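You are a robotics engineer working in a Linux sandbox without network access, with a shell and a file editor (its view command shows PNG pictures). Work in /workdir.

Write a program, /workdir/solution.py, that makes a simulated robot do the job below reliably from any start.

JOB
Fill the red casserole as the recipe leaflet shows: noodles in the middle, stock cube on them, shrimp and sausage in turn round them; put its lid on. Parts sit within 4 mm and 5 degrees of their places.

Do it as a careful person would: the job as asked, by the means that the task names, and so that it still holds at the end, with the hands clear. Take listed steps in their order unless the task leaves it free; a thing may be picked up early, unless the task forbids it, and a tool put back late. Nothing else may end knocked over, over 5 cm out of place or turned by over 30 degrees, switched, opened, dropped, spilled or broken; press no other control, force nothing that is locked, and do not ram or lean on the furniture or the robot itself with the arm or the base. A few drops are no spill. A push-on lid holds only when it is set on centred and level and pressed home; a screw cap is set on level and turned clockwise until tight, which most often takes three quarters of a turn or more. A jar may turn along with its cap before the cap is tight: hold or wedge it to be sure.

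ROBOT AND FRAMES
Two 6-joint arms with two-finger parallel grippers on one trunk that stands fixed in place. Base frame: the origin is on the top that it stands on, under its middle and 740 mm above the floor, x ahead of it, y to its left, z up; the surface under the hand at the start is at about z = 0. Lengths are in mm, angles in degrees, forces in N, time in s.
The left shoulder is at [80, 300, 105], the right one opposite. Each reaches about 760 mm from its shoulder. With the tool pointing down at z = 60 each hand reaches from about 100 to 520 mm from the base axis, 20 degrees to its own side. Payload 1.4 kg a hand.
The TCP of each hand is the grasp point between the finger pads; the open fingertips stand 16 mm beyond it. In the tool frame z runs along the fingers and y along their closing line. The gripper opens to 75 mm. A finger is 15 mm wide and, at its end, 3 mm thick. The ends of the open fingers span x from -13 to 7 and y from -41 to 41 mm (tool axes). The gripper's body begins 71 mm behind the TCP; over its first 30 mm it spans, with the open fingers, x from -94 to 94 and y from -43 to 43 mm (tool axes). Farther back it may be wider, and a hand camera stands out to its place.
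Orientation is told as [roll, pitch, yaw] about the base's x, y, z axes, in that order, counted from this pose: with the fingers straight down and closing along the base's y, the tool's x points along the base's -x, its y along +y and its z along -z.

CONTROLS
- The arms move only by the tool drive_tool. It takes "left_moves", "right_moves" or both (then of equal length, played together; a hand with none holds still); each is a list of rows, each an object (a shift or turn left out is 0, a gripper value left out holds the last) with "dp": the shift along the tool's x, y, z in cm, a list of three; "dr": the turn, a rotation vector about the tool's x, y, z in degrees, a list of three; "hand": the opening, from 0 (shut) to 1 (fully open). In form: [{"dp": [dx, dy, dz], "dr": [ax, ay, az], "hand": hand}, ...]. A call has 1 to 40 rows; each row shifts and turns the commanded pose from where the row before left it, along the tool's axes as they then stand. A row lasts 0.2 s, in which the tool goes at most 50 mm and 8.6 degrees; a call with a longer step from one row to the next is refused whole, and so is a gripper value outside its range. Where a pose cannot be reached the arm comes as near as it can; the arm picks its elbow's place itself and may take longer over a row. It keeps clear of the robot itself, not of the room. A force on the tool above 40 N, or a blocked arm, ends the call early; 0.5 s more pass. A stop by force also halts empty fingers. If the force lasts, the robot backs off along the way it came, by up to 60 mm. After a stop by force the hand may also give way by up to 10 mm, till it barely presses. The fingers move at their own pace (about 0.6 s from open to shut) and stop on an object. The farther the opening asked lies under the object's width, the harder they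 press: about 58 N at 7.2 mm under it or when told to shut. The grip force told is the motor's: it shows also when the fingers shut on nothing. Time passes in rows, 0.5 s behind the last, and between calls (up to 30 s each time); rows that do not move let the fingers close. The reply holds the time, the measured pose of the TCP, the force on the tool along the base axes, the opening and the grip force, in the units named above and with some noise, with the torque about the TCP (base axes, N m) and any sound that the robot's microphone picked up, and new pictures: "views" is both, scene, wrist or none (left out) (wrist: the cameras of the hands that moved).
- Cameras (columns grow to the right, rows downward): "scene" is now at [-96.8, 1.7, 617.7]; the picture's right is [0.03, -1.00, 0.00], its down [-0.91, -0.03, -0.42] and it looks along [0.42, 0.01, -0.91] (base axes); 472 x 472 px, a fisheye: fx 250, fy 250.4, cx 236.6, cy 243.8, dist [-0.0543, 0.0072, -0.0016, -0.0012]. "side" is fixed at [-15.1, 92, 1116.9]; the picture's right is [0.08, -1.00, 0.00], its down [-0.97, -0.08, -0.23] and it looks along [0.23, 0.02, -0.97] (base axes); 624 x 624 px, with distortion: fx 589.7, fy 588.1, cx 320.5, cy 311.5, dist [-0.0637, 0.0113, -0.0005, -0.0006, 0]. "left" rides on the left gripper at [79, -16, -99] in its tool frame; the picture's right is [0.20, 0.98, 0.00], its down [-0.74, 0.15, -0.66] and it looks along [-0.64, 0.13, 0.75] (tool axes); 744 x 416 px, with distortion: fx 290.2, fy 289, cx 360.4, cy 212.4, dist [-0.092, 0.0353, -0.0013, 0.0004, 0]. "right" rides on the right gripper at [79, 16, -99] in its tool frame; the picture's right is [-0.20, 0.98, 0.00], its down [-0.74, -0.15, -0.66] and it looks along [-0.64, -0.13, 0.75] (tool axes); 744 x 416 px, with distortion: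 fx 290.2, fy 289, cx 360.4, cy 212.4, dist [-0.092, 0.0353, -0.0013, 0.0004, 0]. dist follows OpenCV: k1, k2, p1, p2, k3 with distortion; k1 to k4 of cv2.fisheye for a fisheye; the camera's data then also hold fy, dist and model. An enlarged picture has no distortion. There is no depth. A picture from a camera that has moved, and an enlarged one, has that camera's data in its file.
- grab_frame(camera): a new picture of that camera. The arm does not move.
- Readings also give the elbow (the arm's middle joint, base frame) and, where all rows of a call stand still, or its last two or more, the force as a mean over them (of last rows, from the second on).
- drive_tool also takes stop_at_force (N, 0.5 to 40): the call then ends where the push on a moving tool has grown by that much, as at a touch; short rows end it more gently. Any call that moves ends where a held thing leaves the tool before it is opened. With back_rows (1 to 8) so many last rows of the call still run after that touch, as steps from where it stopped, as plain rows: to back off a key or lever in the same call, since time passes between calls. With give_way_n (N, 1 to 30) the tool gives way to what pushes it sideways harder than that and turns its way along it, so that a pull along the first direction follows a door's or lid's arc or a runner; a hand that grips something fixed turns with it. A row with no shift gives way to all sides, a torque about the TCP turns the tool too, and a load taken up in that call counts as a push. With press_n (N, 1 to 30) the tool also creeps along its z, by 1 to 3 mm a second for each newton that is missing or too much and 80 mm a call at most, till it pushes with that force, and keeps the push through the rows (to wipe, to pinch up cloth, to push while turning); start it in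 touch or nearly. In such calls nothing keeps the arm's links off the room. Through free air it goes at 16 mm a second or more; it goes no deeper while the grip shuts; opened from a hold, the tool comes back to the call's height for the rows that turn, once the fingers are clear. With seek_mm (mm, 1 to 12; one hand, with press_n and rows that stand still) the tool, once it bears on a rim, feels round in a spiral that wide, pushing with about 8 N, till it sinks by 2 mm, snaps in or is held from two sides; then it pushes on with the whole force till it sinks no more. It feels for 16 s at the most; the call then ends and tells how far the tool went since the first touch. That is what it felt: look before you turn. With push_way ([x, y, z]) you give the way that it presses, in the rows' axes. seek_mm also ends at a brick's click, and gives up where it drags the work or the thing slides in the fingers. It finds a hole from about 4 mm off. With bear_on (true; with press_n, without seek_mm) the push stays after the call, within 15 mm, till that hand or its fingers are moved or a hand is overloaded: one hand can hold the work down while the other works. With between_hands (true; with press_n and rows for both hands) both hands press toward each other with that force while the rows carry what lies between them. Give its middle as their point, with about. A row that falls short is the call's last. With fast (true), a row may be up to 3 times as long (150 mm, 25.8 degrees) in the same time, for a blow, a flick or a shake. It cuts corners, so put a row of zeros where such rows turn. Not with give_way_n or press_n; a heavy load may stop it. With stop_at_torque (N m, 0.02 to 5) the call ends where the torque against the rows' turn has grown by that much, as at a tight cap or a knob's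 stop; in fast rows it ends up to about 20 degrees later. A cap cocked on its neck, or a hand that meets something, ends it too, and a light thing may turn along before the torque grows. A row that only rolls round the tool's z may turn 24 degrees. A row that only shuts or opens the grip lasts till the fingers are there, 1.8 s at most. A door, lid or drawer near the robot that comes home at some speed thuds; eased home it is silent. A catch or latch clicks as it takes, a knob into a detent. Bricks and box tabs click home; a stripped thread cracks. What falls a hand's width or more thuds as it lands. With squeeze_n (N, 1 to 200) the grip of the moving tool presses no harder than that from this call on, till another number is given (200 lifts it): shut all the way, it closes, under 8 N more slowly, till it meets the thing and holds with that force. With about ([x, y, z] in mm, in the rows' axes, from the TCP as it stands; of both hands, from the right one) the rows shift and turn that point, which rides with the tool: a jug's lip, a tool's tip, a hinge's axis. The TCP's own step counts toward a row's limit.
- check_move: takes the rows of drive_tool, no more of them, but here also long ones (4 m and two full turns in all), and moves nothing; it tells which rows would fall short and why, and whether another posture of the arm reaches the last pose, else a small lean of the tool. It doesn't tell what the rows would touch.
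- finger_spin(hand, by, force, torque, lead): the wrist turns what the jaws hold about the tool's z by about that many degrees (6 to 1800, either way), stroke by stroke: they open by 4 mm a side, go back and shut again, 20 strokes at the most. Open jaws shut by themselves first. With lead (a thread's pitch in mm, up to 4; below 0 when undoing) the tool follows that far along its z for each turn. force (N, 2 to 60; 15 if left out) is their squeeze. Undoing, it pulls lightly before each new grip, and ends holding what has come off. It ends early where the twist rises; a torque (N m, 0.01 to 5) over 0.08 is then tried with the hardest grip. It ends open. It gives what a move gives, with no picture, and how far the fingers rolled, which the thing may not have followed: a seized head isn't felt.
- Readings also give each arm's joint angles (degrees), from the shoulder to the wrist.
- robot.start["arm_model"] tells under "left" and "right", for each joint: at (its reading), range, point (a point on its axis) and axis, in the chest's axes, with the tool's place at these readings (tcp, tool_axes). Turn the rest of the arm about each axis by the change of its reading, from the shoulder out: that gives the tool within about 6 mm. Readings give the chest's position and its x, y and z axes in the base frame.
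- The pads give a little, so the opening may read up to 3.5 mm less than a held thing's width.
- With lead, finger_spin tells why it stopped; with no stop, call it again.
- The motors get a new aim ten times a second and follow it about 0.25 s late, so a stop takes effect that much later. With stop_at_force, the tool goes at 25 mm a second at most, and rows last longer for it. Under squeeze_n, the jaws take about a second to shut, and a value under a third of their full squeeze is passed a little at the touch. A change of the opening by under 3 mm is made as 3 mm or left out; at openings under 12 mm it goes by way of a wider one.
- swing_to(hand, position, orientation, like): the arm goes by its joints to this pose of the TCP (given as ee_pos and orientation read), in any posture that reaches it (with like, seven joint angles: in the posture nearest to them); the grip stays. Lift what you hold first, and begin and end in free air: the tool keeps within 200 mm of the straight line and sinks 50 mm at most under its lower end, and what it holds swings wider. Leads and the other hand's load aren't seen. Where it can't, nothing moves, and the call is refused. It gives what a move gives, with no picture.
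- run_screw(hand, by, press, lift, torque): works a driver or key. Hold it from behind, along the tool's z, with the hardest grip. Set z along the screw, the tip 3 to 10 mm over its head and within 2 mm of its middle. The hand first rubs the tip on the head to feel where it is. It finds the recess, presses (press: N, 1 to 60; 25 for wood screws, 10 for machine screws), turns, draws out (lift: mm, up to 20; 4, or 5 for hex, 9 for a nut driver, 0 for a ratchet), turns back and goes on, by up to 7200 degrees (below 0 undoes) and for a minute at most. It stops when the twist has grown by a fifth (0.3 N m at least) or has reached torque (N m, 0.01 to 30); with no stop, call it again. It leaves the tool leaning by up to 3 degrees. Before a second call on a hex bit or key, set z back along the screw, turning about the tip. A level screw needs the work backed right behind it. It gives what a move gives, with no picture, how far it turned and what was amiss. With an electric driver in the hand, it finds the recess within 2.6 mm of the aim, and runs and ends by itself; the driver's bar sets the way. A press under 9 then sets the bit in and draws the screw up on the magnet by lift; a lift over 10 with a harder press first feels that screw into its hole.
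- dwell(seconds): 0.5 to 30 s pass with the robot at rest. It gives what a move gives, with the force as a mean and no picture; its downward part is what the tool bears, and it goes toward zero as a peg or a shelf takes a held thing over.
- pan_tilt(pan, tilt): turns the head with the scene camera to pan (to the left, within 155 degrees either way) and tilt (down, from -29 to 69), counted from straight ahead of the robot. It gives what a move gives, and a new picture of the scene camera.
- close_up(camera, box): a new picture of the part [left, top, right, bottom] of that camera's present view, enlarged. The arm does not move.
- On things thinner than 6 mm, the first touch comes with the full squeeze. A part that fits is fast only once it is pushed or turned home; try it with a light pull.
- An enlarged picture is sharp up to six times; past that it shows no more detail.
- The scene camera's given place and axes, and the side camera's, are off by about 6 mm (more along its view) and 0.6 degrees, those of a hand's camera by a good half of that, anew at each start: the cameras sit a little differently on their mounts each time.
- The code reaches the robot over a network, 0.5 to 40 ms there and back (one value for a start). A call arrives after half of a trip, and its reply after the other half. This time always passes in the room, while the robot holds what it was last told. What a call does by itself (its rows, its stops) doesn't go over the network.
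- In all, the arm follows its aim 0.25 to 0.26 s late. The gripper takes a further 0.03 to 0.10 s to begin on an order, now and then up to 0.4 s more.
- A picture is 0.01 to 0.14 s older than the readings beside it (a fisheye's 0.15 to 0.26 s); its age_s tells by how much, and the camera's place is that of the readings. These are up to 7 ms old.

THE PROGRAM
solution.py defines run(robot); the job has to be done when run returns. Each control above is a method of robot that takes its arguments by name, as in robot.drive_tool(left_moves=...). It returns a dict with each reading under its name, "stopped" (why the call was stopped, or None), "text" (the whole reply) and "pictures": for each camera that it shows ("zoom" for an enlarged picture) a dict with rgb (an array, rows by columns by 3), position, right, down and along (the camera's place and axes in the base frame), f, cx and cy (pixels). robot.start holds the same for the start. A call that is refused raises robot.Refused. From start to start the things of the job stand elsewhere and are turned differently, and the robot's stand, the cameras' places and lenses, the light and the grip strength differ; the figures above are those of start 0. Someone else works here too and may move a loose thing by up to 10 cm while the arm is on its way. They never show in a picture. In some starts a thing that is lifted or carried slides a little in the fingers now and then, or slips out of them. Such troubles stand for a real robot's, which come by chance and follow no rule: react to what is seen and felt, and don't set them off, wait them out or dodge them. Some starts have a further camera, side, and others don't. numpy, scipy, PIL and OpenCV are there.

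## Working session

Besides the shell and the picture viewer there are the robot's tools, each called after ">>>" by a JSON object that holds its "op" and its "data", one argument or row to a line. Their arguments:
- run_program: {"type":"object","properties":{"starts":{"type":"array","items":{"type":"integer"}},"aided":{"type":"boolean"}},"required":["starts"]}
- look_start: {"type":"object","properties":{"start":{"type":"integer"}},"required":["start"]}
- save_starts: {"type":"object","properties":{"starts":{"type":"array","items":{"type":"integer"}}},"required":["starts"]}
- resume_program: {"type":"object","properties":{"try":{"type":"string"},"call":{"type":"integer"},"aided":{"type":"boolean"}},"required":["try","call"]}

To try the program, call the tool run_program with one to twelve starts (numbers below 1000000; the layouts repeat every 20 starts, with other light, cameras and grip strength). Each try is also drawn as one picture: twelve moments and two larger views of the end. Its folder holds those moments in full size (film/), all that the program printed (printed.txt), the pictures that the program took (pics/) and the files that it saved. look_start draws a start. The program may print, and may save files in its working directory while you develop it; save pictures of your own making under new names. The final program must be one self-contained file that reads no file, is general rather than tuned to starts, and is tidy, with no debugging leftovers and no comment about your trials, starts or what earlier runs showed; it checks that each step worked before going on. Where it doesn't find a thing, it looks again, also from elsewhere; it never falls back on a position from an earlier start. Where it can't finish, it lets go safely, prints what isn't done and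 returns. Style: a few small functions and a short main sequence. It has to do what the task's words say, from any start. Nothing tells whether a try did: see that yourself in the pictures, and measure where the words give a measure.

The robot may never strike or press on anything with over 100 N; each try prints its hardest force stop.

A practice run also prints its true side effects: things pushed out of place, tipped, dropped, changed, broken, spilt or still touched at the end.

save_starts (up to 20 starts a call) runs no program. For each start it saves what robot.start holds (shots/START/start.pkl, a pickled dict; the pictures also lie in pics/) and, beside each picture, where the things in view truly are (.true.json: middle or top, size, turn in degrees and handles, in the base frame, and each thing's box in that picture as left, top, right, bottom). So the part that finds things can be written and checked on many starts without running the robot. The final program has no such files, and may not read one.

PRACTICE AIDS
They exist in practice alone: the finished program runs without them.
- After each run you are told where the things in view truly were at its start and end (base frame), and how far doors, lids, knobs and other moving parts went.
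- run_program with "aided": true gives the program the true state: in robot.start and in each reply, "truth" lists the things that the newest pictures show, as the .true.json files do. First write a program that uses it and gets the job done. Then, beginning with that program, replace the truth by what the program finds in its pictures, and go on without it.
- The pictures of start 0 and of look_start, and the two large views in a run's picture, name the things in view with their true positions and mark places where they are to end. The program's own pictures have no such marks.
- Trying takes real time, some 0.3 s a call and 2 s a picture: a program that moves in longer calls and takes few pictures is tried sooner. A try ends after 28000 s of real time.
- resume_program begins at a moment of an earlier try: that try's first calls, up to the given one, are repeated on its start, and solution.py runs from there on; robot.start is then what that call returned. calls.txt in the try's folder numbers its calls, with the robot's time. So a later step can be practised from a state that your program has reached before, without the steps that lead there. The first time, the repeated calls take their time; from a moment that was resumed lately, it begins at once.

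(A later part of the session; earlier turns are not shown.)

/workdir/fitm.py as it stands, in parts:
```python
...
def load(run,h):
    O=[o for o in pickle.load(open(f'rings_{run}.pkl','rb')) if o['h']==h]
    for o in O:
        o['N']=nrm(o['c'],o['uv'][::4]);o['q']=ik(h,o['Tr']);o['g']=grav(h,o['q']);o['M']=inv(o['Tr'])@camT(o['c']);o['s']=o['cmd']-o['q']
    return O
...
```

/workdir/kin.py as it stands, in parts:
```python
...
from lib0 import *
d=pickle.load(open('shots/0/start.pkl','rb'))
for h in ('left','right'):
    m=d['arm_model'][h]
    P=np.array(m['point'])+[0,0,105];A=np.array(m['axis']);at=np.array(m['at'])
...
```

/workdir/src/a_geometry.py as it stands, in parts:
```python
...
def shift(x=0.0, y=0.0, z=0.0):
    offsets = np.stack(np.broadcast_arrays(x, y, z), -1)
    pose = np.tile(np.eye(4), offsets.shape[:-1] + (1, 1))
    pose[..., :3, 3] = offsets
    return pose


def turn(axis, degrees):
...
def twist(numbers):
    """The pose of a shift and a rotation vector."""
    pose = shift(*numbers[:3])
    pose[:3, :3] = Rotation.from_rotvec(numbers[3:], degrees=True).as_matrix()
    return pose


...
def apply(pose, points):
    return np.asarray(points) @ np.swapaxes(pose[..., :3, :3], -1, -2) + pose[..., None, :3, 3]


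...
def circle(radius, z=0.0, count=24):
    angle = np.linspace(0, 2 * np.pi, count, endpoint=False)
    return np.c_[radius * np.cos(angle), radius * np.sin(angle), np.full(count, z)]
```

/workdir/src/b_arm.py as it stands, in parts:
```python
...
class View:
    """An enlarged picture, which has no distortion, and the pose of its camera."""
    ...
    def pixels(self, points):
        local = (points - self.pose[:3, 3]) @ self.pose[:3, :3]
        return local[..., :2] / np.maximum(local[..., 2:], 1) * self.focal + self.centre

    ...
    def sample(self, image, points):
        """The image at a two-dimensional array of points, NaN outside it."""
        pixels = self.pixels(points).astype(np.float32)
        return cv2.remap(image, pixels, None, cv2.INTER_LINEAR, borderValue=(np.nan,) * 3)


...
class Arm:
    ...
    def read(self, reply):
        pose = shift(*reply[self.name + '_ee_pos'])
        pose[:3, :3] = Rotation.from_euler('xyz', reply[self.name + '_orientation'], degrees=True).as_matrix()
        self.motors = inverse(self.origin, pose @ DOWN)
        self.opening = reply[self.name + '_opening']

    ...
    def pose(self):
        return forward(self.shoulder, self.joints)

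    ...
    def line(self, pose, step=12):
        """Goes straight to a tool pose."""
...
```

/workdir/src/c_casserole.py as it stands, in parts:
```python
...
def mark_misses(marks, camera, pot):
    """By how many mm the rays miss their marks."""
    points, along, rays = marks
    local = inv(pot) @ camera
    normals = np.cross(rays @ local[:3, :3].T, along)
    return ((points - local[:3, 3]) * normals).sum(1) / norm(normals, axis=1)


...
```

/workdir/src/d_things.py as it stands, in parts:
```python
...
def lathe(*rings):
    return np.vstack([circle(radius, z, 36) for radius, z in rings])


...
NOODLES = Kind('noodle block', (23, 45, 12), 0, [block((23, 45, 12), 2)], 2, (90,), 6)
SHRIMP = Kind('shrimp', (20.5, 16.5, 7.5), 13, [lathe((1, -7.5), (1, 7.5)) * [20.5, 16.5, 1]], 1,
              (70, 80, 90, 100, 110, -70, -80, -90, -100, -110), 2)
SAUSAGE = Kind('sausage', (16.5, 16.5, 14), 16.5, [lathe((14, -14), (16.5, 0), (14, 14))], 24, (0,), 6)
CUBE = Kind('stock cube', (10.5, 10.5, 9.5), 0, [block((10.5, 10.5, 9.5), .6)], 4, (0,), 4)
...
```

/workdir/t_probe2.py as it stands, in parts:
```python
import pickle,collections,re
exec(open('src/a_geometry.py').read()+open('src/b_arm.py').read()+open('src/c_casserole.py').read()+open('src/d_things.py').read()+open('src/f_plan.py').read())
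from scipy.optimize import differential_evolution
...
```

>>> {"op": "run_program", "data": {
  "starts": [1,2],
  "aided": true
}}

```text
start 1: the program crashed; ended at 529 s after 328 calls; force stops 0; side effects: none; picture: runs/016_start1/film.png
truly, at the start (base frame, mm): red casserole middle [262.0, 102.0, 34.0], turned -92.0 degrees; boiled shrimp middle [123.0, -67.0, 16.0], turned -131.0 degrees; smoked sausage chunk middle [114.0, -202.0, 23.0], turned -20.0 degrees; boiled shrimp middle [150.0, -149.0, 16.0], turned 8.0 degrees; smoked sausage chunk middle [210.0, -220.0, 23.0], turned -42.0 degrees; boiled shrimp middle [214.0, -86.0, 16.0], turned 88.0 degrees; smoked sausage chunk middle [442.0, -235.0, 14.0], turned 156.0 degrees; boiled shrimp middle [210.0, -147.0, 16.0], turned -95.0 degrees; smoked sausage chunk middle [308.0, -213.0, 23.0], turned -177.0 degrees; half noodle block middle [293.0, -116.0, 21.0], turned -5.0 degrees; half noodle block middle [375.0, -118.0, 21.0], turned 1.0 degrees; stock cube middle [482.0, -177.0, 10.0], turned 177.0 degrees; casserole lid middle [307.0, 358.0, 29.0], turned -92.0 degrees; three-armed spreader middle [369.0, -335.0, 14.0], turned -90.0 degrees; green pepper square middle [277.0, -304.0, 11.0], turned -90.0 degrees; steel skewer middle [383.0, -457.0, 70.0], turned -90.0 degrees
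truly, at the end (base frame, mm): red casserole middle [262.0, 102.0, 34.0], turned -92.0 degrees; boiled shrimp middle [123.0, -67.0, 16.0], turned -131.0 degrees; smoked sausage chunk middle [114.0, -202.0, 23.0], turned -20.0 degrees; boiled shrimp middle [243.0, 180.0, 12.0], turned -1.0 degrees; smoked sausage chunk middle [249.0, -167.0, 23.0], turned -41.0 degrees; boiled shrimp middle [340.0, 127.0, 12.0], turned -92.0 degrees; smoked sausage chunk middle [192.0, 133.0, 19.0], turned 72.0 degrees; boiled shrimp middle [184.0, 76.0, 12.0], turned 88.0 degrees; smoked sausage chunk middle [293.0, 174.0, 19.0], turned -62.0 degrees; half noodle block middle [263.0, 77.0, 17.0], turned -89.0 degrees; half noodle block middle [261.0, 132.0, 17.0], turned 90.0 degrees; stock cube middle [482.0, -177.0, 10.0], turned 177.0 degrees; casserole lid middle [307.0, 358.0, 29.0], turned -92.0 degrees; sausage round middle [153.0, -304.0, 17.0], turned -99.0 degrees; sausage round middle [215.0, -304.0, 17.0], turned -81.0 degrees; white prep board middle [264.0, -150.0, 5.0], turned -92.0 degrees
 tilt 34.0 w 33.0
   descent miss [-0.7 -0.2 -1.5  0.1  0.2 -0. ] left 0.7 opening 32.5 moved by grip [-1.   0.1  0.   0.   0.   1. ]
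   held [0.1 2.5 1.9] 1 32.5
   pot [ 0.7 -2.1  0.3 -0.   0.1 -0.7]
   pot low [ 1.3  1.  -0.4] left 0.9
   low [-1.7  1.2  2.   0.   0.   0. ]
   rise miss [-4.1 -0.1 -1.5  0.  -1.4 -0.2]
   END [-2.2  0.3  0.   0.   0.   0. ] 0
sausage right 11 tilt 0.0 w 33.0
   descent miss [ 1.7  1.6  1.9 -0.5  0.2 -0.2] left 0.7 opening 32.5 moved by grip [ 0.9  0.4  0.   0.   0.  -0. ]
   held [-0.3 -0.8  1.5] 8 32.5
   pot [ 0.6 -0.4 -0.3 -0.2 -0.1 -0.6]
   pot low [ 0.1 -1.1 -0.3] left 0.9
   low [-0.7 -0.2  3.   0.   0.  -1. ]
   rise miss [-0.2  1.   2.5 -0.  -0.4 -0.2]
   END [-0.7 -0.2  0.   0.   0.  -1. ] 0
sausage left 17 tilt 35.0 w 33.0
clock: 528.8
left_ee_pos: [116.6, -195.6, 51.6]
left_orientation: [-12.1, -33.6, -114.9]
left_force: [4.6, -10.7, 0.5]
left_torque: [0.02, 0.14, -0.08]
left_opening: 45.2
left_finger_force: 0.0
left_joint angles: [76.5, 42.4, 0.0, 65.6, 52.1, 60.0, -36.7]
left_elbow: [106.0, 106.8, 300.1]
left hand  | by 4.0 mm and 0.0 degrees)
right_ee_pos: [228.9, -405.3, 323.6]
right_orientation: [-3.3, -41.6, -26.5]
right_force: [1.2, 0.9, 2.5]
right_torque: [0.02, -0.2, 0.01]
right_opening: 74.6
right_finger_force: 0.0
right_joint angles: [-30.9, -25.7, 0.0, 80.8, 83.2, 90.3, -3.3]
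right_elbow: [-20.9, -251.1, 343.1]
left joints allow a turn about the tool's z of: [80.0, -160.0]
chest position: [-0.0, -0.1, 105.0]
chest axes: [[1.0, 0.0, 0.0], [0.0, 1.0, 0.0], [0.0, 0.0, 1.0]]
head pan, tilt: [3.7, 64.3] [-77.5  40.3  66.9  49.8  28.4  35.9] [-76.5  42.5  65.5  52.1  30.   36.7]
Traceback (most recent call last):
  File "solution.py", line 680, in run
    a.line(raised(tool,4));e1=untwist(inv(raised(tool,4))@a.pose);m=a.settle(tool)
    ~~~~~~^^^^^^^^^^^^^^^^
  File "solution.py", line 276, in line
    self.follow(path, step)
    ~~~~~~~~~~~^^^^^^^^^^^^
  File "solution.py", line 262, in follow
    self.drive(rows + [{}] * (2 if step > 15 else 0))
    ~~~~~~~~~~^^^^^^^^^^^^^^^^^^^^^^^^^^^^^^^^^^^^^^^
  File "solution.py", line 246, in drive
    raise Trouble(f"the {self.name} arm was stopped: {reply['stopped'] or 'it fell short'}")
<run_path>.Trouble: the left arm was stopped: it fell short

start 2: the program crashed; ended at 237 s after 155 calls; force stops 0; side effects: none; picture: runs/016_start2/film.png
truly, at the start (base frame, mm): red casserole middle [371.0, 150.0, 34.0], turned -90.0 degrees; boiled shrimp middle [260.0, -5.0, 16.0], turned -146.0 degrees; smoked sausage chunk middle [240.0, -59.0, 23.0], turned -89.0 degrees; boiled shrimp middle [412.0, -147.0, 16.0], turned 133.0 degrees; smoked sausage chunk middle [324.0, -165.0, 23.0], turned -40.0 degrees; boiled shrimp middle [324.0, -31.0, 16.0], turned 90.0 degrees; smoked sausage chunk middle [664.0, -184.0, 14.0], turned -123.0 degrees; boiled shrimp middle [326.0, -106.0, 16.0], turned 170.0 degrees; smoked sausage chunk middle [614.0, -68.0, 14.0], turned 61.0 degrees; half noodle block middle [404.0, -58.0, 21.0], turned -3.0 degrees; half noodle block middle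 [486.0, -58.0, 21.0], turned 3.0 degrees; stock cube middle [481.0, -189.0, 19.0], turned 160.0 degrees; casserole lid middle [382.0, 401.0, 29.0], turned -89.0 degrees; green pepper square middle [377.0, -316.0, 11.0], turned -81.0 degrees; green pepper square middle [377.0, -254.0, 11.0], turned -90.0 degrees; small wooden board middle [376.0, -285.0, 3.0], turned -90.0 degrees
truly, at the end (base frame, mm): red casserole middle [371.0, 151.0, 34.0], turned -90.0 degrees; boiled shrimp middle [451.0, 179.0, 12.0], turned -90.0 degrees; smoked sausage chunk middle [240.0, -59.0, 23.0], turned -89.0 degrees; boiled shrimp middle [334.0, 234.0, 20.0], turned -21.0 degrees; smoked sausage chunk middle [324.0, -165.0, 23.0], turned -40.0 degrees; boiled shrimp middle [324.0, -31.0, 16.0], turned 90.0 degrees; smoked sausage chunk middle [664.0, -184.0, 14.0], turned -123.0 degrees; boiled shrimp middle [326.0, -106.0, 16.0], turned 170.0 degrees; smoked sausage chunk middle [614.0, -68.0, 14.0], turned 61.0 degrees; half noodle block middle [370.0, 128.0, 17.0], turned 86.0 degrees; half noodle block middle [486.0, -58.0, 21.0], turned 3.0 degrees; stock cube middle [481.0, -189.0, 19.0], turned 159.0 degrees; casserole lid middle [382.0, 401.0, 29.0], turned -89.0 degrees; recipe leaflet middle [645.0, 208.0, 133.0], turned -90.0 degrees; sausage round middle [253.0, -316.0, 17.0], turned -90.0 degrees; pepper jar middle [331.0, 575.0, 40.0], turned -65.0 degrees
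  0.   0.  -1. ]
   held [ 0.1 -1.4  1.3] 1 38.0
   pot [-1.3  1.4 -0.2 -0.6  0.   0.4]
   pot low [-1.4 -1.7  1. ] left 0.9
   low [-0.7  2.4  1.5  0.   0.   0. ]
   rise miss [-3.5 -0.1 -0.  -0.6 -0.7 -0.3]
   END [-0.7  3.4 -0.5  0.   0.   0. ] 0
shrimp left 9 tilt 14.0 w 40.1
   descent miss [-0.2  1.7  0.4 -0.2 -0.   0.1] left 1.5 opening 19.4 moved by grip [-13.5   1.7   0.    0.    0.  -21. ]
   held [-13.3   3.6  -5.2] 33 14.6
   pot [-1.  -1.   0.2 -0.3  0.1 -0. ]
   pot low [-0.9 -0.  -0.7] left 4.9
   low [ -9.7   6.4   7.5   0.    0.  -21. ]
   rise miss [12.3 -5.2  0.5  1.5  4.  -0.2]
clock: 237.3
left_ee_pos: [344.0, 241.0, 107.7]
left_orientation: [-7.0, 17.0, -76.9]
left_force: [-0.9, -1.1, -5.0]
left_torque: [-0.17, -0.04, -0.07]
left_opening: 47.5
left_finger_force: 0.2
left_joint angles: [23.7, 23.0, 0.0, 86.2, 86.7, 99.2, -50.9]
left_elbow: [173.0, 249.8, 347.9]
left hand  | 2.0 mm and 2.0 degrees)
right_ee_pos: [251.4, -408.2, 348.4]
right_orientation: [1.5, -49.5, -31.2]
right_force: [0.9, -0.3, -0.1]
right_torque: [-0.05, -0.07, -0.06]
right_opening: 75.0
right_finger_force: 0.0
right_joint angles: [-30.2, -25.7, 0.0, 78.9, 77.2, 89.2, 0.6]
right_elbow: [-22.0, -252.0, 343.3]
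left joints allow a turn about the tool's z of: [60.0, -20.0]
chest position: [-0.0, -0.0, 104.9]
chest axes: [[1.0, 0.0, 0.0], [0.0, 1.0, 0.0], [0.0, 0.0, 1.0]]
head pan, tilt: [12.1, 58.8] [-24.4  17.   87.   83.9 -11.3  49.5] [-23.7  23.1  86.2  86.7  -9.2  50.9]
Traceback (most recent call last):
  File "solution.py", line 691, in run
    a.grip(gr.width+7);a.line(raised(a.pose,12));print('   rise miss',untwist(inv(raised(tool,12))@a.pose));rise(a,sc)
                                                                                                            ~~~~^^^^^^
  File "solution.py", line 570, in rise
    arm.follow(column(arm, arm.pose, top)[1:], 14)
    ~~~~~~~~~~^^^^^^^^^^^^^^^^^^^^^^^^^^^^^^^^^^^^
  File "solution.py", line 262, in follow
    self.drive(rows + [{}] * (2 if step > 15 else 0))
    ~~~~~~~~~~^^^^^^^^^^^^^^^^^^^^^^^^^^^^^^^^^^^^^^^
  File "solution.py", line 246, in drive
    raise Trouble(f"the {self.name} arm was stopped: {reply['stopped'] or 'it fell short'}")
<run_path>.Trouble: the left arm was stopped: it fell short
```

```bash
cd /workdir; for s in 1 2; do grep -v -E '^(left|right)_|^chest|^head|^clock|File|\^\^' runs/016_start$s/printed.txt | cut -c1-200 | head -70; done; tail -3 runs/016_start1/calls.txt | cut -c1-600;  tail -2 runs/016_start2/calls.txt | cut -c1-600
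```

```text
cal left 10 [0.1 0.4] [[-1.3, -0.4, -1.6, -0.0, -1.1, 0.0], [-0.7, -1.3, 0.3, -0.3, -0.0, 0.1], [0.4, 0.9, -1.3, 0.3, 1.3, 3.8]]
cal right 10 [0.2 0.5] [[-12.3, -4.6, -0.8, -0.4, -0.5, -0.0], [-1.0, 1.8, -0.4, 0.3, 0.1, 0.3], [0.0, -0.2, -0.7, -2.7, -0.7, 2.5]]
noodle block right 1 tilt 12.0 w 46.0
   descent miss [ 1.6  2.6  0.9 -0.4  0.1  0. ] left 0.6 opening 43.4 moved by grip [0. 0. 0. 0. 0. 0.]
   held [-0.7 -2.3  1.2] 1 43.4
   pot [-0.1  0.6  0.1  0.1 -0.   3.4]
   pot low [-1.3  1.1  0.9] left 0.6
   low [2.1 1.9 1.  0.  0.  3. ]
   rise miss [ 0.1 -0.6  3.4  0.4 -0.3 -0.5]
   END [1.1 1.9 0.  0.  0.  3. ] 0
noodle block left 16 tilt 20.0 w 46.0
   descent miss [ 3.  -1.3  3.2  0.1  0.2 -0.3] left 0.9 opening 43.4 moved by grip [ 0.  0.  0.  0.  0. -0.]
   held [-1.2  0.6 -0.2] 1 43.4
   pot [ 0.5  0.1  0.   0.  -0.2 -0.6]
   pot low [-0.2 -0.9  1.3] left 1.4
   low [-0.8  0.1  0.   0.   0.  -0. ]
   rise miss [-0.5  1.3 -0.9 -0.9  0.6  0.1]
   END [-0.8  0.1  0.   0.   0.  -0. ] 0
shrimp left 13 tilt 34.0 w 40.1
   descent miss [ 0.  -2.3 -1.1  0.1 -0.1 -0.2] left 0.2 opening 39.3 moved by grip [-1. -0.  0.  0.  0.  0.]
   held [-1.7  0.8  0.8] 1 39.3
   pot [ 0.2  2.2  0.1 -1.1 -0.1  0.2]
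   pot low [-2.3 -0.1  1.5] left 0.9
   low [-0.4  0.5  0.5  0.   0.   0. ]
   rise miss [-0.4  1.2  0.7 -0.8 -0.1  0.2]
   END [-0.4  0.5 -0.5  0.   0.   0. ] 0
shrimp right 14 tilt 34.0 w 40.1
   descent miss [ 0.6  1.6 -0.3 -0.5  0.2  0.5] left 0.6 opening 39.0 moved by grip [2.1 0.7 0.  0.  0.  1. ]
   held [5.  1.2 2.4] 1 39.0
   pot [ 0.6 -1.3  0.2  0.1  0.1 -0. ]
   pot low [ 1.3  0.5 -0.3] left 0.8
   low [5.6 0.7 2.5 0.  0.  1. ]
   rise miss [ 2.9 -0.   3.6 -0.1  0.4 -0. ]
   END [ 5.6  0.7 -0.5  0.   0.   1. ] 0
shrimp left 12 tilt 0.0 w 40.1
   descent miss [ 1.4 -2.8  0.9  0.6 -0.1 -0.5] left 0.2 opening 39.0 moved by grip [0. 0. 0. 0. 0. 0.]
   held [-0.9 -0.1  0.5] 1 39.0
   pot [ 0.7  0.4  0.1 -0.  -0.1 -0.1]
   pot low [0.8 0.7 0.6] left 1.2
   low [-1.4  0.4 -0.5  0.   0.   0. ]
   rise miss [-0.2  0.1  1.2 -0.7 -0.1  0.1]
   END [-1.4  0.4 -0.5  0.   0.   0. ] 0
shrimp no direct way inf
sausage left 8 tilt 34.0 w 33.0
   descent miss [-0.5 -1.2  0.6  0.1  0.3 -0. ] left 1.5 opening 0.0 moved by grip [-6.5 65.5  0.   0.   0.   1. ]
   held [ -83.  -238.7  -93.5] 0 0.0
   pot [ 0.3 -0.6  0.3 -0.2 -0.1  0.3]
   pot low [ 0.4 -0.1 -0.1] left 0.3
   low [-134.2 -212.5    4.     0.     0.   -54. ]
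   rise miss [-2.2 -0.   0.4 -0.5  0.2  0.3]
   END [-134.2 -212.5    4.     0.     0.   -54. ] 0
sausage right 11 tilt 34.0 w 33.0
   descent miss [-0.7 -0.2 -1.5  0.1  0.2 -0. ] left 0.7 opening 32.5 moved by grip [-1.   0.1  0.   0.   0.   1. ]
   held [0.1 2.5 1.9] 1 32.5
   pot [ 0.7 -2.1  0.3 -0.   0.1 -0.7]
   pot low [ 1.3  1.  -0.4] left 0.9
   low [-1.7  1.2  2.   0.   0.   0. ]
   rise miss [-4.1 -0.1 -1.5  0.  -1.4 -0.2]
   END [-2.2  0.3  0.   0.   0.   0. ] 0
sausage right 11 tilt 0.0 w 33.0
   descent miss [ 1.7  1.6  1.9 -0.5  0.2 -0.2] left 0.7 opening 32.5 moved by grip [ 0.9  0.4  0.   0.   0.  -0. ]
   held [-0.3 -0.8  1.5] 8 32.5
   pot [ 0.6 -0.4 -0.3 -0.2 -0.1 -0.6]
   pot low [ 0.1 -1.1 -0.3] left 0.9
   low [-0.7 -0.2  3.   0.   0.  -1. ]
   rise miss [-0.2  1.   2.5 -0.  -0.4 -0.2]
   END [-0.7 -0.2  0.   0.   0.  -1. ] 0
sausage left 17 tilt 35.0 w 33.0
left hand  | by 4.0 mm and 0.0 degrees)
left joints allow a turn about the tool's z of: [80.0, -160.0]
cal left 10 [0.2 0.6] [[9.8, 5.4, -1.8, 0.4, -0.2, 0.0], [-0.3, 4.3, 2.5, -0.3, 0.0, 0.0], [1.1, 0.1, -0.7, 2.7, 3.0, -3.6]]
cal right 10 [0.1 0.5] [[8.5, 3.5, -5.1, -0.4, -0.5, -0.0], [-1.6, -0.4, 1.9, -0.0, 0.1, 0.2], [-0.2, -0.4, -0.4, 2.9, 0.5, -0.6]]
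noodle block left 1 tilt 12.0 w 46.0
   descent miss [ 0.1 -1.3  1.   0.3  0.3 -0.2] left 1.6 opening 43.3 moved by grip [ 1.1 -0.9  0.   0.   0.  -0. ]
   held [1.  0.4 0.7] 1 43.3
   pot [-0.8 -0.3 -0.1  0.1 -0.1 -3.6]
   pot low [ 2.8 -0.2  0.6] left 0.8
   low [ 1.8  1.   1.   0.   0.  -4. ]
   rise miss [ 1.8  2.  -2.5  0.2 -0.6 -0.1]
   END [ 1.8  1.   0.   0.   0.  -4. ] 0
noodle block no direct way inf
shrimp left 12 tilt 34.0 w 40.1
   descent miss [ 3.6  0.6  0.5 -0.3  0.7  0.4] left 0.5 opening 37.2 moved by grip [-0.8  0.6  1.   0.   0.  -1. ]
   held [ 0.1 -1.4  1.3] 1 38.0
   pot [-1.3  1.4 -0.2 -0.6  0.   0.4]
   pot low [-1.4 -1.7  1. ] left 0.9
   low [-0.7  2.4  1.5  0.   0.   0. ]
   rise miss [-3.5 -0.1 -0.  -0.6 -0.7 -0.3]
   END [-0.7  3.4 -0.5  0.   0.   0. ] 0
shrimp left 9 tilt 14.0 w 40.1
   descent miss [-0.2  1.7  0.4 -0.2 -0.   0.1] left 1.5 opening 19.4 moved by grip [-13.5   1.7   0.    0.    0.  -21. ]
   held [-13.3   3.6  -5.2] 33 14.6
   pot [-1.  -1.   0.2 -0.3  0.1 -0. ]
   pot low [-0.9 -0.  -0.7] left 4.9
   low [ -9.7   6.4   7.5   0.    0.  -21. ]
   rise miss [12.3 -5.2  0.5  1.5  4.  -0.2]
left hand  | 2.0 mm and 2.0 degrees)
left joints allow a turn about the tool's z of: [60.0, -20.0]
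Traceback (most recent call last):
<run_path>.Trouble: the left arm was stopped: it fell short
326 527.4 s drive_tool
327 527.4 s close_up
328 528.8 s drive_tool
154 235.2 s drive_tool
155 237.3 s drive_tool
```

```bash
cd /workdir; python3 - <<'E'
import pickle,numpy as np,cv2
S=pickle.load(open('shots/0/start.pkl','rb'))
print([j['range'] for j in S['arm_model']['left']['joints']] if 'joints' in S['arm_model']['left'] else S['arm_model']['left'])
ims=[]
for s in (1,2):
    L=pickle.load(open(f'runs/016_start{s}/log.pkl','rb'))['log']
    for i,l in enumerate(L):
        if l['kind']=='shrimp' and l['tag'] in('top','hover','shut','held','check'): ims.append((f"{s}:{i}{l['tag']}",l['v']['rgb']))
print(len(ims),[x[1].shape for x in ims[:5]])
rows=[]
for r in range(0,25,5):
    row=[]
    for n,im in ims[r:r+5]:
        k=300/max(im.shape[:2]);t=np.zeros((260,300,3),np.uint8);m=cv2.resize(im,None,fx=k,fy=k,interpolation=cv2.INTER_AREA)[:260,:300];t[:m.shape[0],:m.shape[1]]=m
        cv2.putText(t,n,(3,14),0,.5,(0,0,255),1);row.append(t)
    while len(row)<5: row.append(np.zeros((260,300,3),np.uint8))
    rows.append(np.hstack(row))
cv2.imwrite('v/a.png',np.vstack(rows)[...,::-1])
E
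grep -n -B1 -A1 'left hand' runs/016_start2/printed.txt | cut -c1-400
```

```text
{'at': [0.66, 24.94, 0.0, 76.06, 79.04, 88.69, 0.87], 'range': [[-148.0, 173.0], [-88.0, 118.0], [0.0, 0.0], [2.0, 175.0], [-88.0, 88.0], [2.0, 178.0], [-118.0, 118.0]], 'point': [[60.0, 300.0, -40.9], [80.0, 299.7, 0.0], [80.0, 299.7, 0.0], [191.3, 298.5, 239.4], [443.2, 295.6, 251.6], [482.7, 295.2, 177.6], [443.2, 294.8, 142.3]], 'axis': [[0.0, 0.0, -1.0], [0.0115, 0.9999, 0.0], [0.0, 0.0, 0.0], [0.0115, 0.9999, 0.0], [0.0115, 0.9999, 0.0], [0.9999, -0.0115, -0.0007], [0.0009, 0.0228, 0.9997]], 'slides': [False, False, False, False, False, False, False], 'tcp': [399.0, 291.6, 11.4], 'tool_axes': [[-1.0, -0.0037, 0.001], [-0.0037, 0.9997, -0.0228], [-0.0009, -0.0228, -0.9997]]}
24 [(417, 744, 3), (417, 744, 3), (417, 744, 3), (417, 744, 3), (417, 744, 3)]
35-left_elbow: [173.0, 249.8, 347.9]
36:left hand  | 2.0 mm and 2.0 degrees)
37-right_ee_pos: [251.4, -408.2, 348.4]
```

View /workdir/v/a.png

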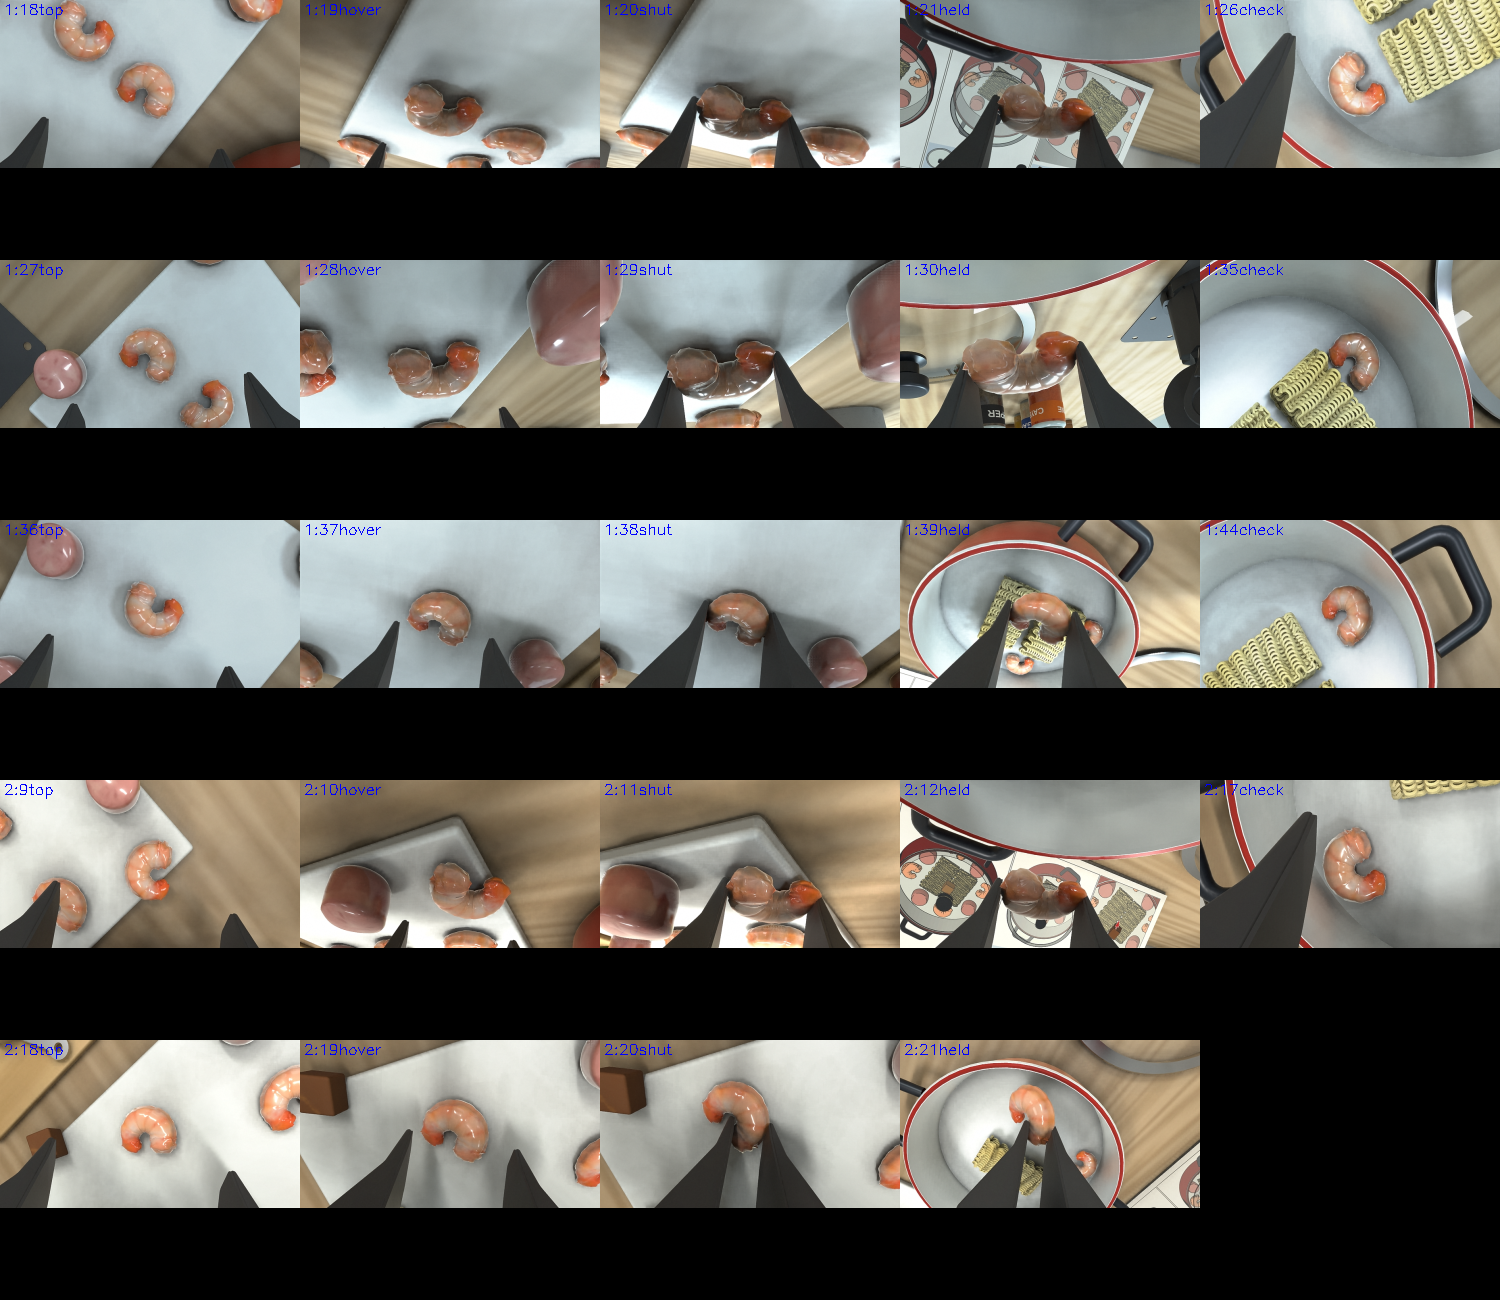

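```bash
cd /workdir; cat > lg.py <<'E'
import pickle,sys,time
for f in('a_geometry','b_arm','c_casserole','d_things','f_plan'): exec(open(f'/workdir/src/{f}.py').read())
np.set_printoptions(precision=1,suppress=True,linewidth=170)
KN={'boiled shrimp':SHRIMP,'smoked sausage chunk':SAUSAGE,'half noodle block':NOODLES,'stock cube':CUBE}
def mkview(d):
    v=View.__new__(View);v.__dict__=dict(d);v.rgb=v.rgb.astype(np.float32);return v
def load(*runs):
    out=[]
    for r in runs:
        for i,l in enumerate(pickle.load(open(f'/workdir/runs/{r}/log.pkl','rb'))['log']):
            l['id']=f"{r[:3]}.{r.split('start')[1]}:{i}";l['view']=mkview(l['v'])
            if l.get('kind'):
                T=[t for t in l['truth'] if t['name'] in KN and KN[t['name']].name==l['kind']]
                if T:
                    t=min(T,key=lambda t:norm(t['centre']-l['at']));l['P']=shift(*t['centre'])@turn('z',t['yaw']);l['tilt']=t['tilt']
            out.append(l)
    return out
def sheet(ims,cols,w,h,name='v/a.png'):
    rows=[]
    for r in range(0,len(ims),cols):
        row=[]
        for n,im in ims[r:r+cols]:
            im=np.nan_to_num(im).clip(0,255).astype(np.uint8)
            if im.ndim==2: im=np.dstack([im]*3)
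            k=min(w/im.shape[1],h/im.shape[0]);t=np.zeros((h,w,3),np.uint8);m=cv2.resize(im,None,fx=k,fy=k,interpolation=cv2.INTER_AREA)[:h,:w];t[:m.shape[0],:m.shape[1]]=m
            cv2.putText(t,n,(3,12),0,.42,(0,0,255),1);row.append(t)
        while len(row)<cols: row.append(np.zeros((h,w,3),np.uint8))
        rows.append(np.hstack(row))
    cv2.imwrite(name,np.vstack(rows)[...,::-1])
E
cat > t1.py <<'E'
from lg import *
L=load('016_start1','016_start2');ims=[]
X,Y=np.meshgrid(np.arange(-30,30,1/6),np.arange(30,-30,-1/6))
for l in L:
    if l['kind']=='shrimp' and l['tag'] in('top','check'):
        v=l['view'];im=v.sample(v.rgb,apply(l['P'],np.dstack([X,Y,0*X])))
        im=np.ascontiguousarray(np.nan_to_num(im).astype(np.uint8))
        for g in range(-20,21,10):
            cv2.line(im,(180+6*g,0),(180+6*g,360),(0,255,255),1);cv2.line(im,(0,180+6*g),(360,180+6*g),(0,255,255),1)
        d=(inv(l['P'])@v.pose)[:3,3]
        ims.append((l['id']+' '+str(d.round()),im))
sheet(ims[:8],4,360,360)
E
python3 t1.py
```

```text
(no output)
```

View /workdir/v/a.png

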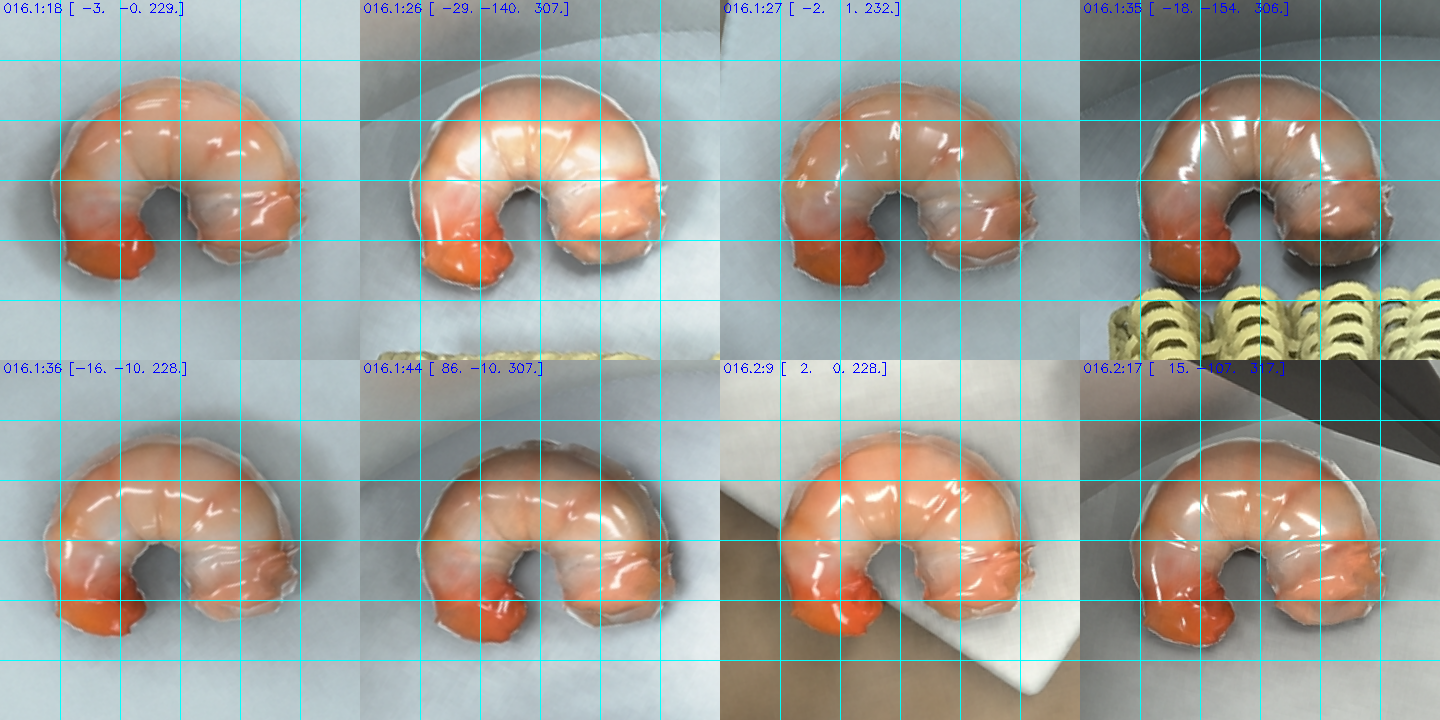

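```bash
cd /workdir; cat > t2.py <<'E'
from lg import *
L=load('016_start1','016_start2');ims=[]
def warm(v):
    r,g,b=np.log(cv2.GaussianBlur(v.rgb,(0,0),1.2)+12).transpose(2,0,1);w=r-1.75*g+.75*b
    return w
D={l['id']:l for l in L}
for l in L:
    if l['kind']=='sausage' and l['tag'] in('top','hover','shut'): print(l['id'],l['tag'],l['P'][:3,3])
for n in ['016.1:0','016.1:1','016.1:3','016.1:8','016.1:27','016.1:28','016.1:30','016.1:35','016.1:54','016.1:55','016.1:57','016.1:62','016.2:9','016.2:10','016.2:18','016.1:66']:
    v=D[n]['view'];w=warm(v);ims+=[(n+D[n]['tag'],v.rgb),('%.2f'%np.median(w),128+(w-np.median(w))*500)]
sheet(ims,6,250,142)
E
python3 t2.py
```

```text
016.1:45 top [ 210. -220.   23.]
016.1:46 hover [ 249. -167.   23.]
016.1:47 shut [ 249. -167.   23.]
016.1:54 top [ 308. -213.   23.]
016.1:55 hover [ 308. -213.   23.]
016.1:56 shut [ 309. -213.   23.]
016.1:63 top [ 442. -235.   14.]
016.1:64 hover [ 442. -235.   14.]
016.1:65 shut [ 441. -235.   14.]
016.1:72 top [ 114. -202.   23.]
016.1:73 hover [ 114. -202.   23.]
```

View /workdir/v/a.png

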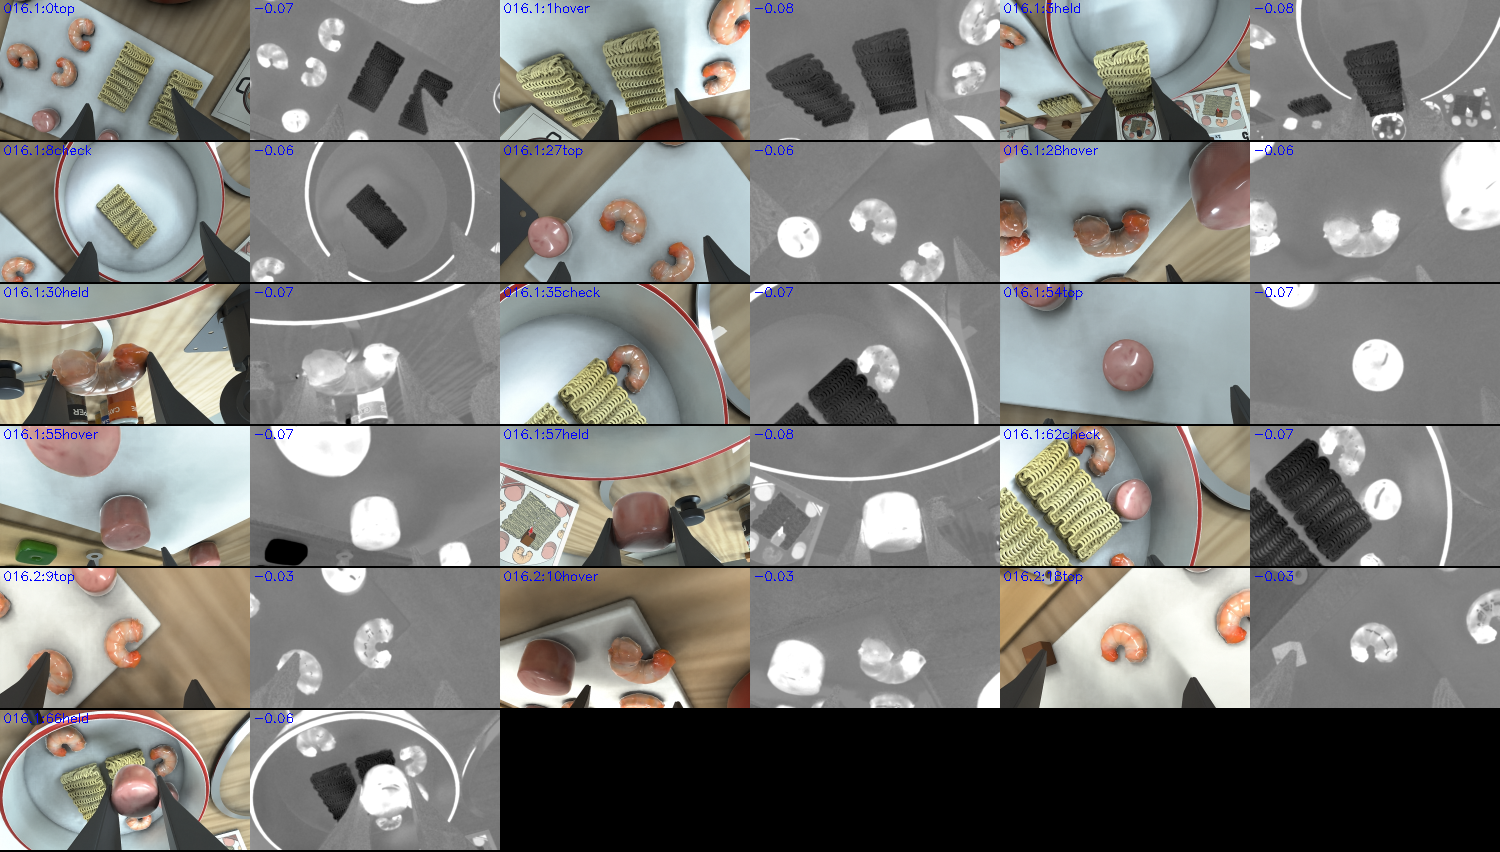

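```bash
cd /workdir; cat > src/e_sight.py <<'E'


# ---------------------------------------------------------------- seeing things

def warmth(view):
    """Red and brown are positive, yellow and green negative; wood, white and grey are zero."""
    image = np.log(cv2.GaussianBlur(view.rgb, (0, 0), 1) + 12) @ np.float32([1, -1.75, .75])
    return image - np.median(image[::4, ::4])


def flat_hull(points, camera):
    """The points as the camera sees them, and which of them make up their hull."""
    local = apply(inv(camera), points)
    flat = local[:, :2] / np.maximum(local[:, 2:], 1)
    return flat, cv2.convexHull(np.float32(flat * 1000), returnPoints=False)[:, 0]


def covered(points, shape, camera):
    """Which points appear within the hull of the shape."""
    flat, order = flat_hull(shape, camera)
    sides = np.roll(flat[order], -1, 0) - flat[order]
    offsets = flat_hull(points, camera)[0][:, None] - flat[order]
    return (sides[:, 0] * offsets[..., 1] - sides[:, 1] * offsets[..., 0] > 0).all(1)


def outline(kind, camera):
    """Points round a thing's outline, and the directions along it and out of it; all in the thing's axes."""
    found = []
    for piece in kind.pieces:
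        flat, order = flat_hull(piece, camera)
        order = np.r_[order, order[0]]
        way = np.r_[0, np.cumsum(norm(np.diff(flat[order], axis=0), axis=1))] * norm(camera[:3, 3])
        stops = np.arange(0, way[-1], kind.half[1] / 12)
        behind, points, ahead = (np.array([np.interp(stops + lead, way, axis, period=way[-1])
                                           for axis in piece[order].T]).T for lead in (-1, 0, 1))
        out = np.cross(ahead - behind, points - camera[:3, 3])
        out /= norm(out, axis=1)[:, None]
        bare = ~np.any([covered(points + .05 * out, other, camera) for other in kind.pieces], axis=0)
        found.append(np.array([points, ahead - behind, out])[:, bare])
    return np.concatenate(found, axis=1)


def steps(view, image, points, out, reach):
    """Finds where the image drops from 1 to 0 near each point; gives which were found, and their rays."""
    side, pitch = 7, .25
    offsets = np.arange(-reach - side * pitch, reach + side * pitch + .1, pitch)
    profiles = view.sample(image, points[:, None] + out[:, None] * offsets[:, None])
    windows = np.lib.stride_tricks.sliding_window_view(profiles, 2 * side + 1, axis=1)
    inside, outside = windows[..., :side].mean(2), windows[..., -side:].mean(2)
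    drop = np.nan_to_num(inside - outside) * (1 - .3 * np.abs(offsets[side:-side]) / reach)
    found = np.flatnonzero(drop.max(1) > .35)
    best = drop[found].argmax(1)
    window = windows[found, best]
    high, low = window[:, :3].mean(1), window[:, -3:].mean(1)
    share = np.clip((window.mean(1) - low) / np.maximum(high - low, .1), 0, 1)
    edge = offsets[side + best] + (share - .5) * (2 * side + 1) * pitch
    return found, view.rays(view.pixels(points[found] + out[found] * edge[:, None]))


def sight_outline(view, kind, pose, reach):
    """The marks of a thing's outline that the fingers leave in sight, and how many there should be."""
    points, along, out = outline(kind, inv(pose) @ view.pose)
    spots = apply(pose, points)
    shown = np.flatnonzero(view.shows(spots))
    if not len(shown):
        return np.zeros((3, 0, 3)), 0
    image = np.clip(view.warmth / kind.warmth, 0, 1)
    found, rays = steps(view, image, spots[shown], out[shown] @ pose[:3, :3].T, reach)
    return np.array([points[shown[found]], along[shown[found]], rays]), len(shown)


def fit_thing(views, kind, pose, spread, reach=6):
    """The pose that fits the outlines best within the spread (base axes), and the share of them that fits."""
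    def moved(change):
        return shift(*pose[:3, 3]) @ twist(change) @ shift(*-pose[:3, 3]) @ pose

    def misses(change):
        return np.concatenate([mark_misses(marks, view.pose, moved(change))
                               for view, (marks, _) in zip(views, sightings)])

    change = np.zeros(6)
    for reach in (reach, (reach + 2.5) / 2, 2.5):
        sightings = [sight_outline(view, kind, moved(change), reach) for view in views]
        change = least_squares(lambda x: np.r_[soften(misses(x) / (reach / 3)) / 2, x / spread], change,
                               x_scale=spread, ftol=1e-3).x
    return moved(change), np.sum(np.abs(misses(change)) < 1.2) / max(sum(count for _, count in sightings), 30)


def soften(misses):
    """Shrinks large misses, so that they count for little in a least-squares fit."""
    return np.sign(misses) * np.sqrt(np.log1p(misses ** 2))
E
cat >> lg.py <<'E'
exec(open('/workdir/src/e_sight.py').read())
def finger_shapes(opening):
    return [np.array([(x,side*(opening/2+y),16-rise) for rise,back,thick in((0,-6,3),(28,-30,5.5),(53,-52,15),(71,-94,23)) for x in(back-1,8.5) for y in(-1,thick+1)]) for side in(1,-1)]
def _shows(self,points):
    px=self.pixels(points);ok=((px>4)&(px<np.array(self.rgb.shape[1::-1])-5)).all(1)
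    for f in self.fingers: ok&=~covered(points,f,self.pose)
    return ok
View.shows=_shows
def prep(l):
    v=l['view'];v.warmth=warmth(v);v.fingers=[apply(l['tool'],f) for f in finger_shapes(l['opening'])];return v
def draw(v,kind,P,pad=None):
    im=v.rgb.astype(np.uint8).copy()
    for f in v.fingers: cv2.polylines(im,[cv2.convexHull(v.pixels(f).astype(np.int32))],True,(0,255,255),1)
    p,a,o=outline(kind,inv(P)@v.pose);px=v.pixels(apply(P,p))
    for x in px: cv2.circle(im,tuple(np.round(x*8).astype(int)),10,(0,0,255),-1,cv2.LINE_AA,3)
    m,n=sight_outline(v,kind,P,2.5)
    for x in m[2][:,:2]*v.focal+v.centre: cv2.circle(im,tuple(np.round(x*8).astype(int)),8,(0,255,0),-1,cv2.LINE_AA,3)
    if pad:
        lo=np.clip(px.min(0)-pad,0,None).astype(int);hi=(px.max(0)+pad).astype(int);im=im[lo[1]:hi[1],lo[0]:hi[0]]
    return im
def egg(x,y,r,h,z=0):
    return np.vstack([circle(r*np.cos(a),h*np.sin(a),16) for a in np.radians([-90,-65,-40,-20,0,20,40,65,90])])+[x,y,z]
def chain(*b): return [np.vstack([egg(*a),egg(*c)]) for a,c in zip(b,b[1:])]
SHRIMP.pieces=chain((-11.5,-10.5,6.5,5),(-13,-2.5,7.3,6),(-9.5,4.5,8.3,7),(-1.5,7.7,8.9,7.5),(6.5,4.5,9.2,7.5),(11,-2,9.2,7.5),(11,-6,8.5,7.5))
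SAUSAGE.pieces=[lathe((12,-14),(15,-11),(16.5,0),(15,11),(12,14))]
SHRIMP.warmth,SAUSAGE.warmth,NOODLES.warmth,CUBE.warmth=.1,.17,-.13,.09
KK={k.name:k for k in KN.values()}
E
cat > t3.py <<'E'
from lg import *
L=load('016_start1','016_start2');ims=[];t0=time.time();n=0
for l in L:
    if l['kind'] and l['tag'] in('top','hover','held','check') and 'P' in l and l['tilt']<3:
        k=KK[l['kind']];v=prep(l);P,q=fit_thing([v],k,l['P'],np.array([3,3,1,1,1,5.]));n+=1
        ims.append((l['id']+l['tag']+' %.2f'%q,draw(v,k,P,40)))
print((time.time()-t0)/n)
sheet(ims[:4]+ims[8:20]+ims[24:32],6,250,210)
E
python3 t3.py
```

```text
0.027994832327199536
```

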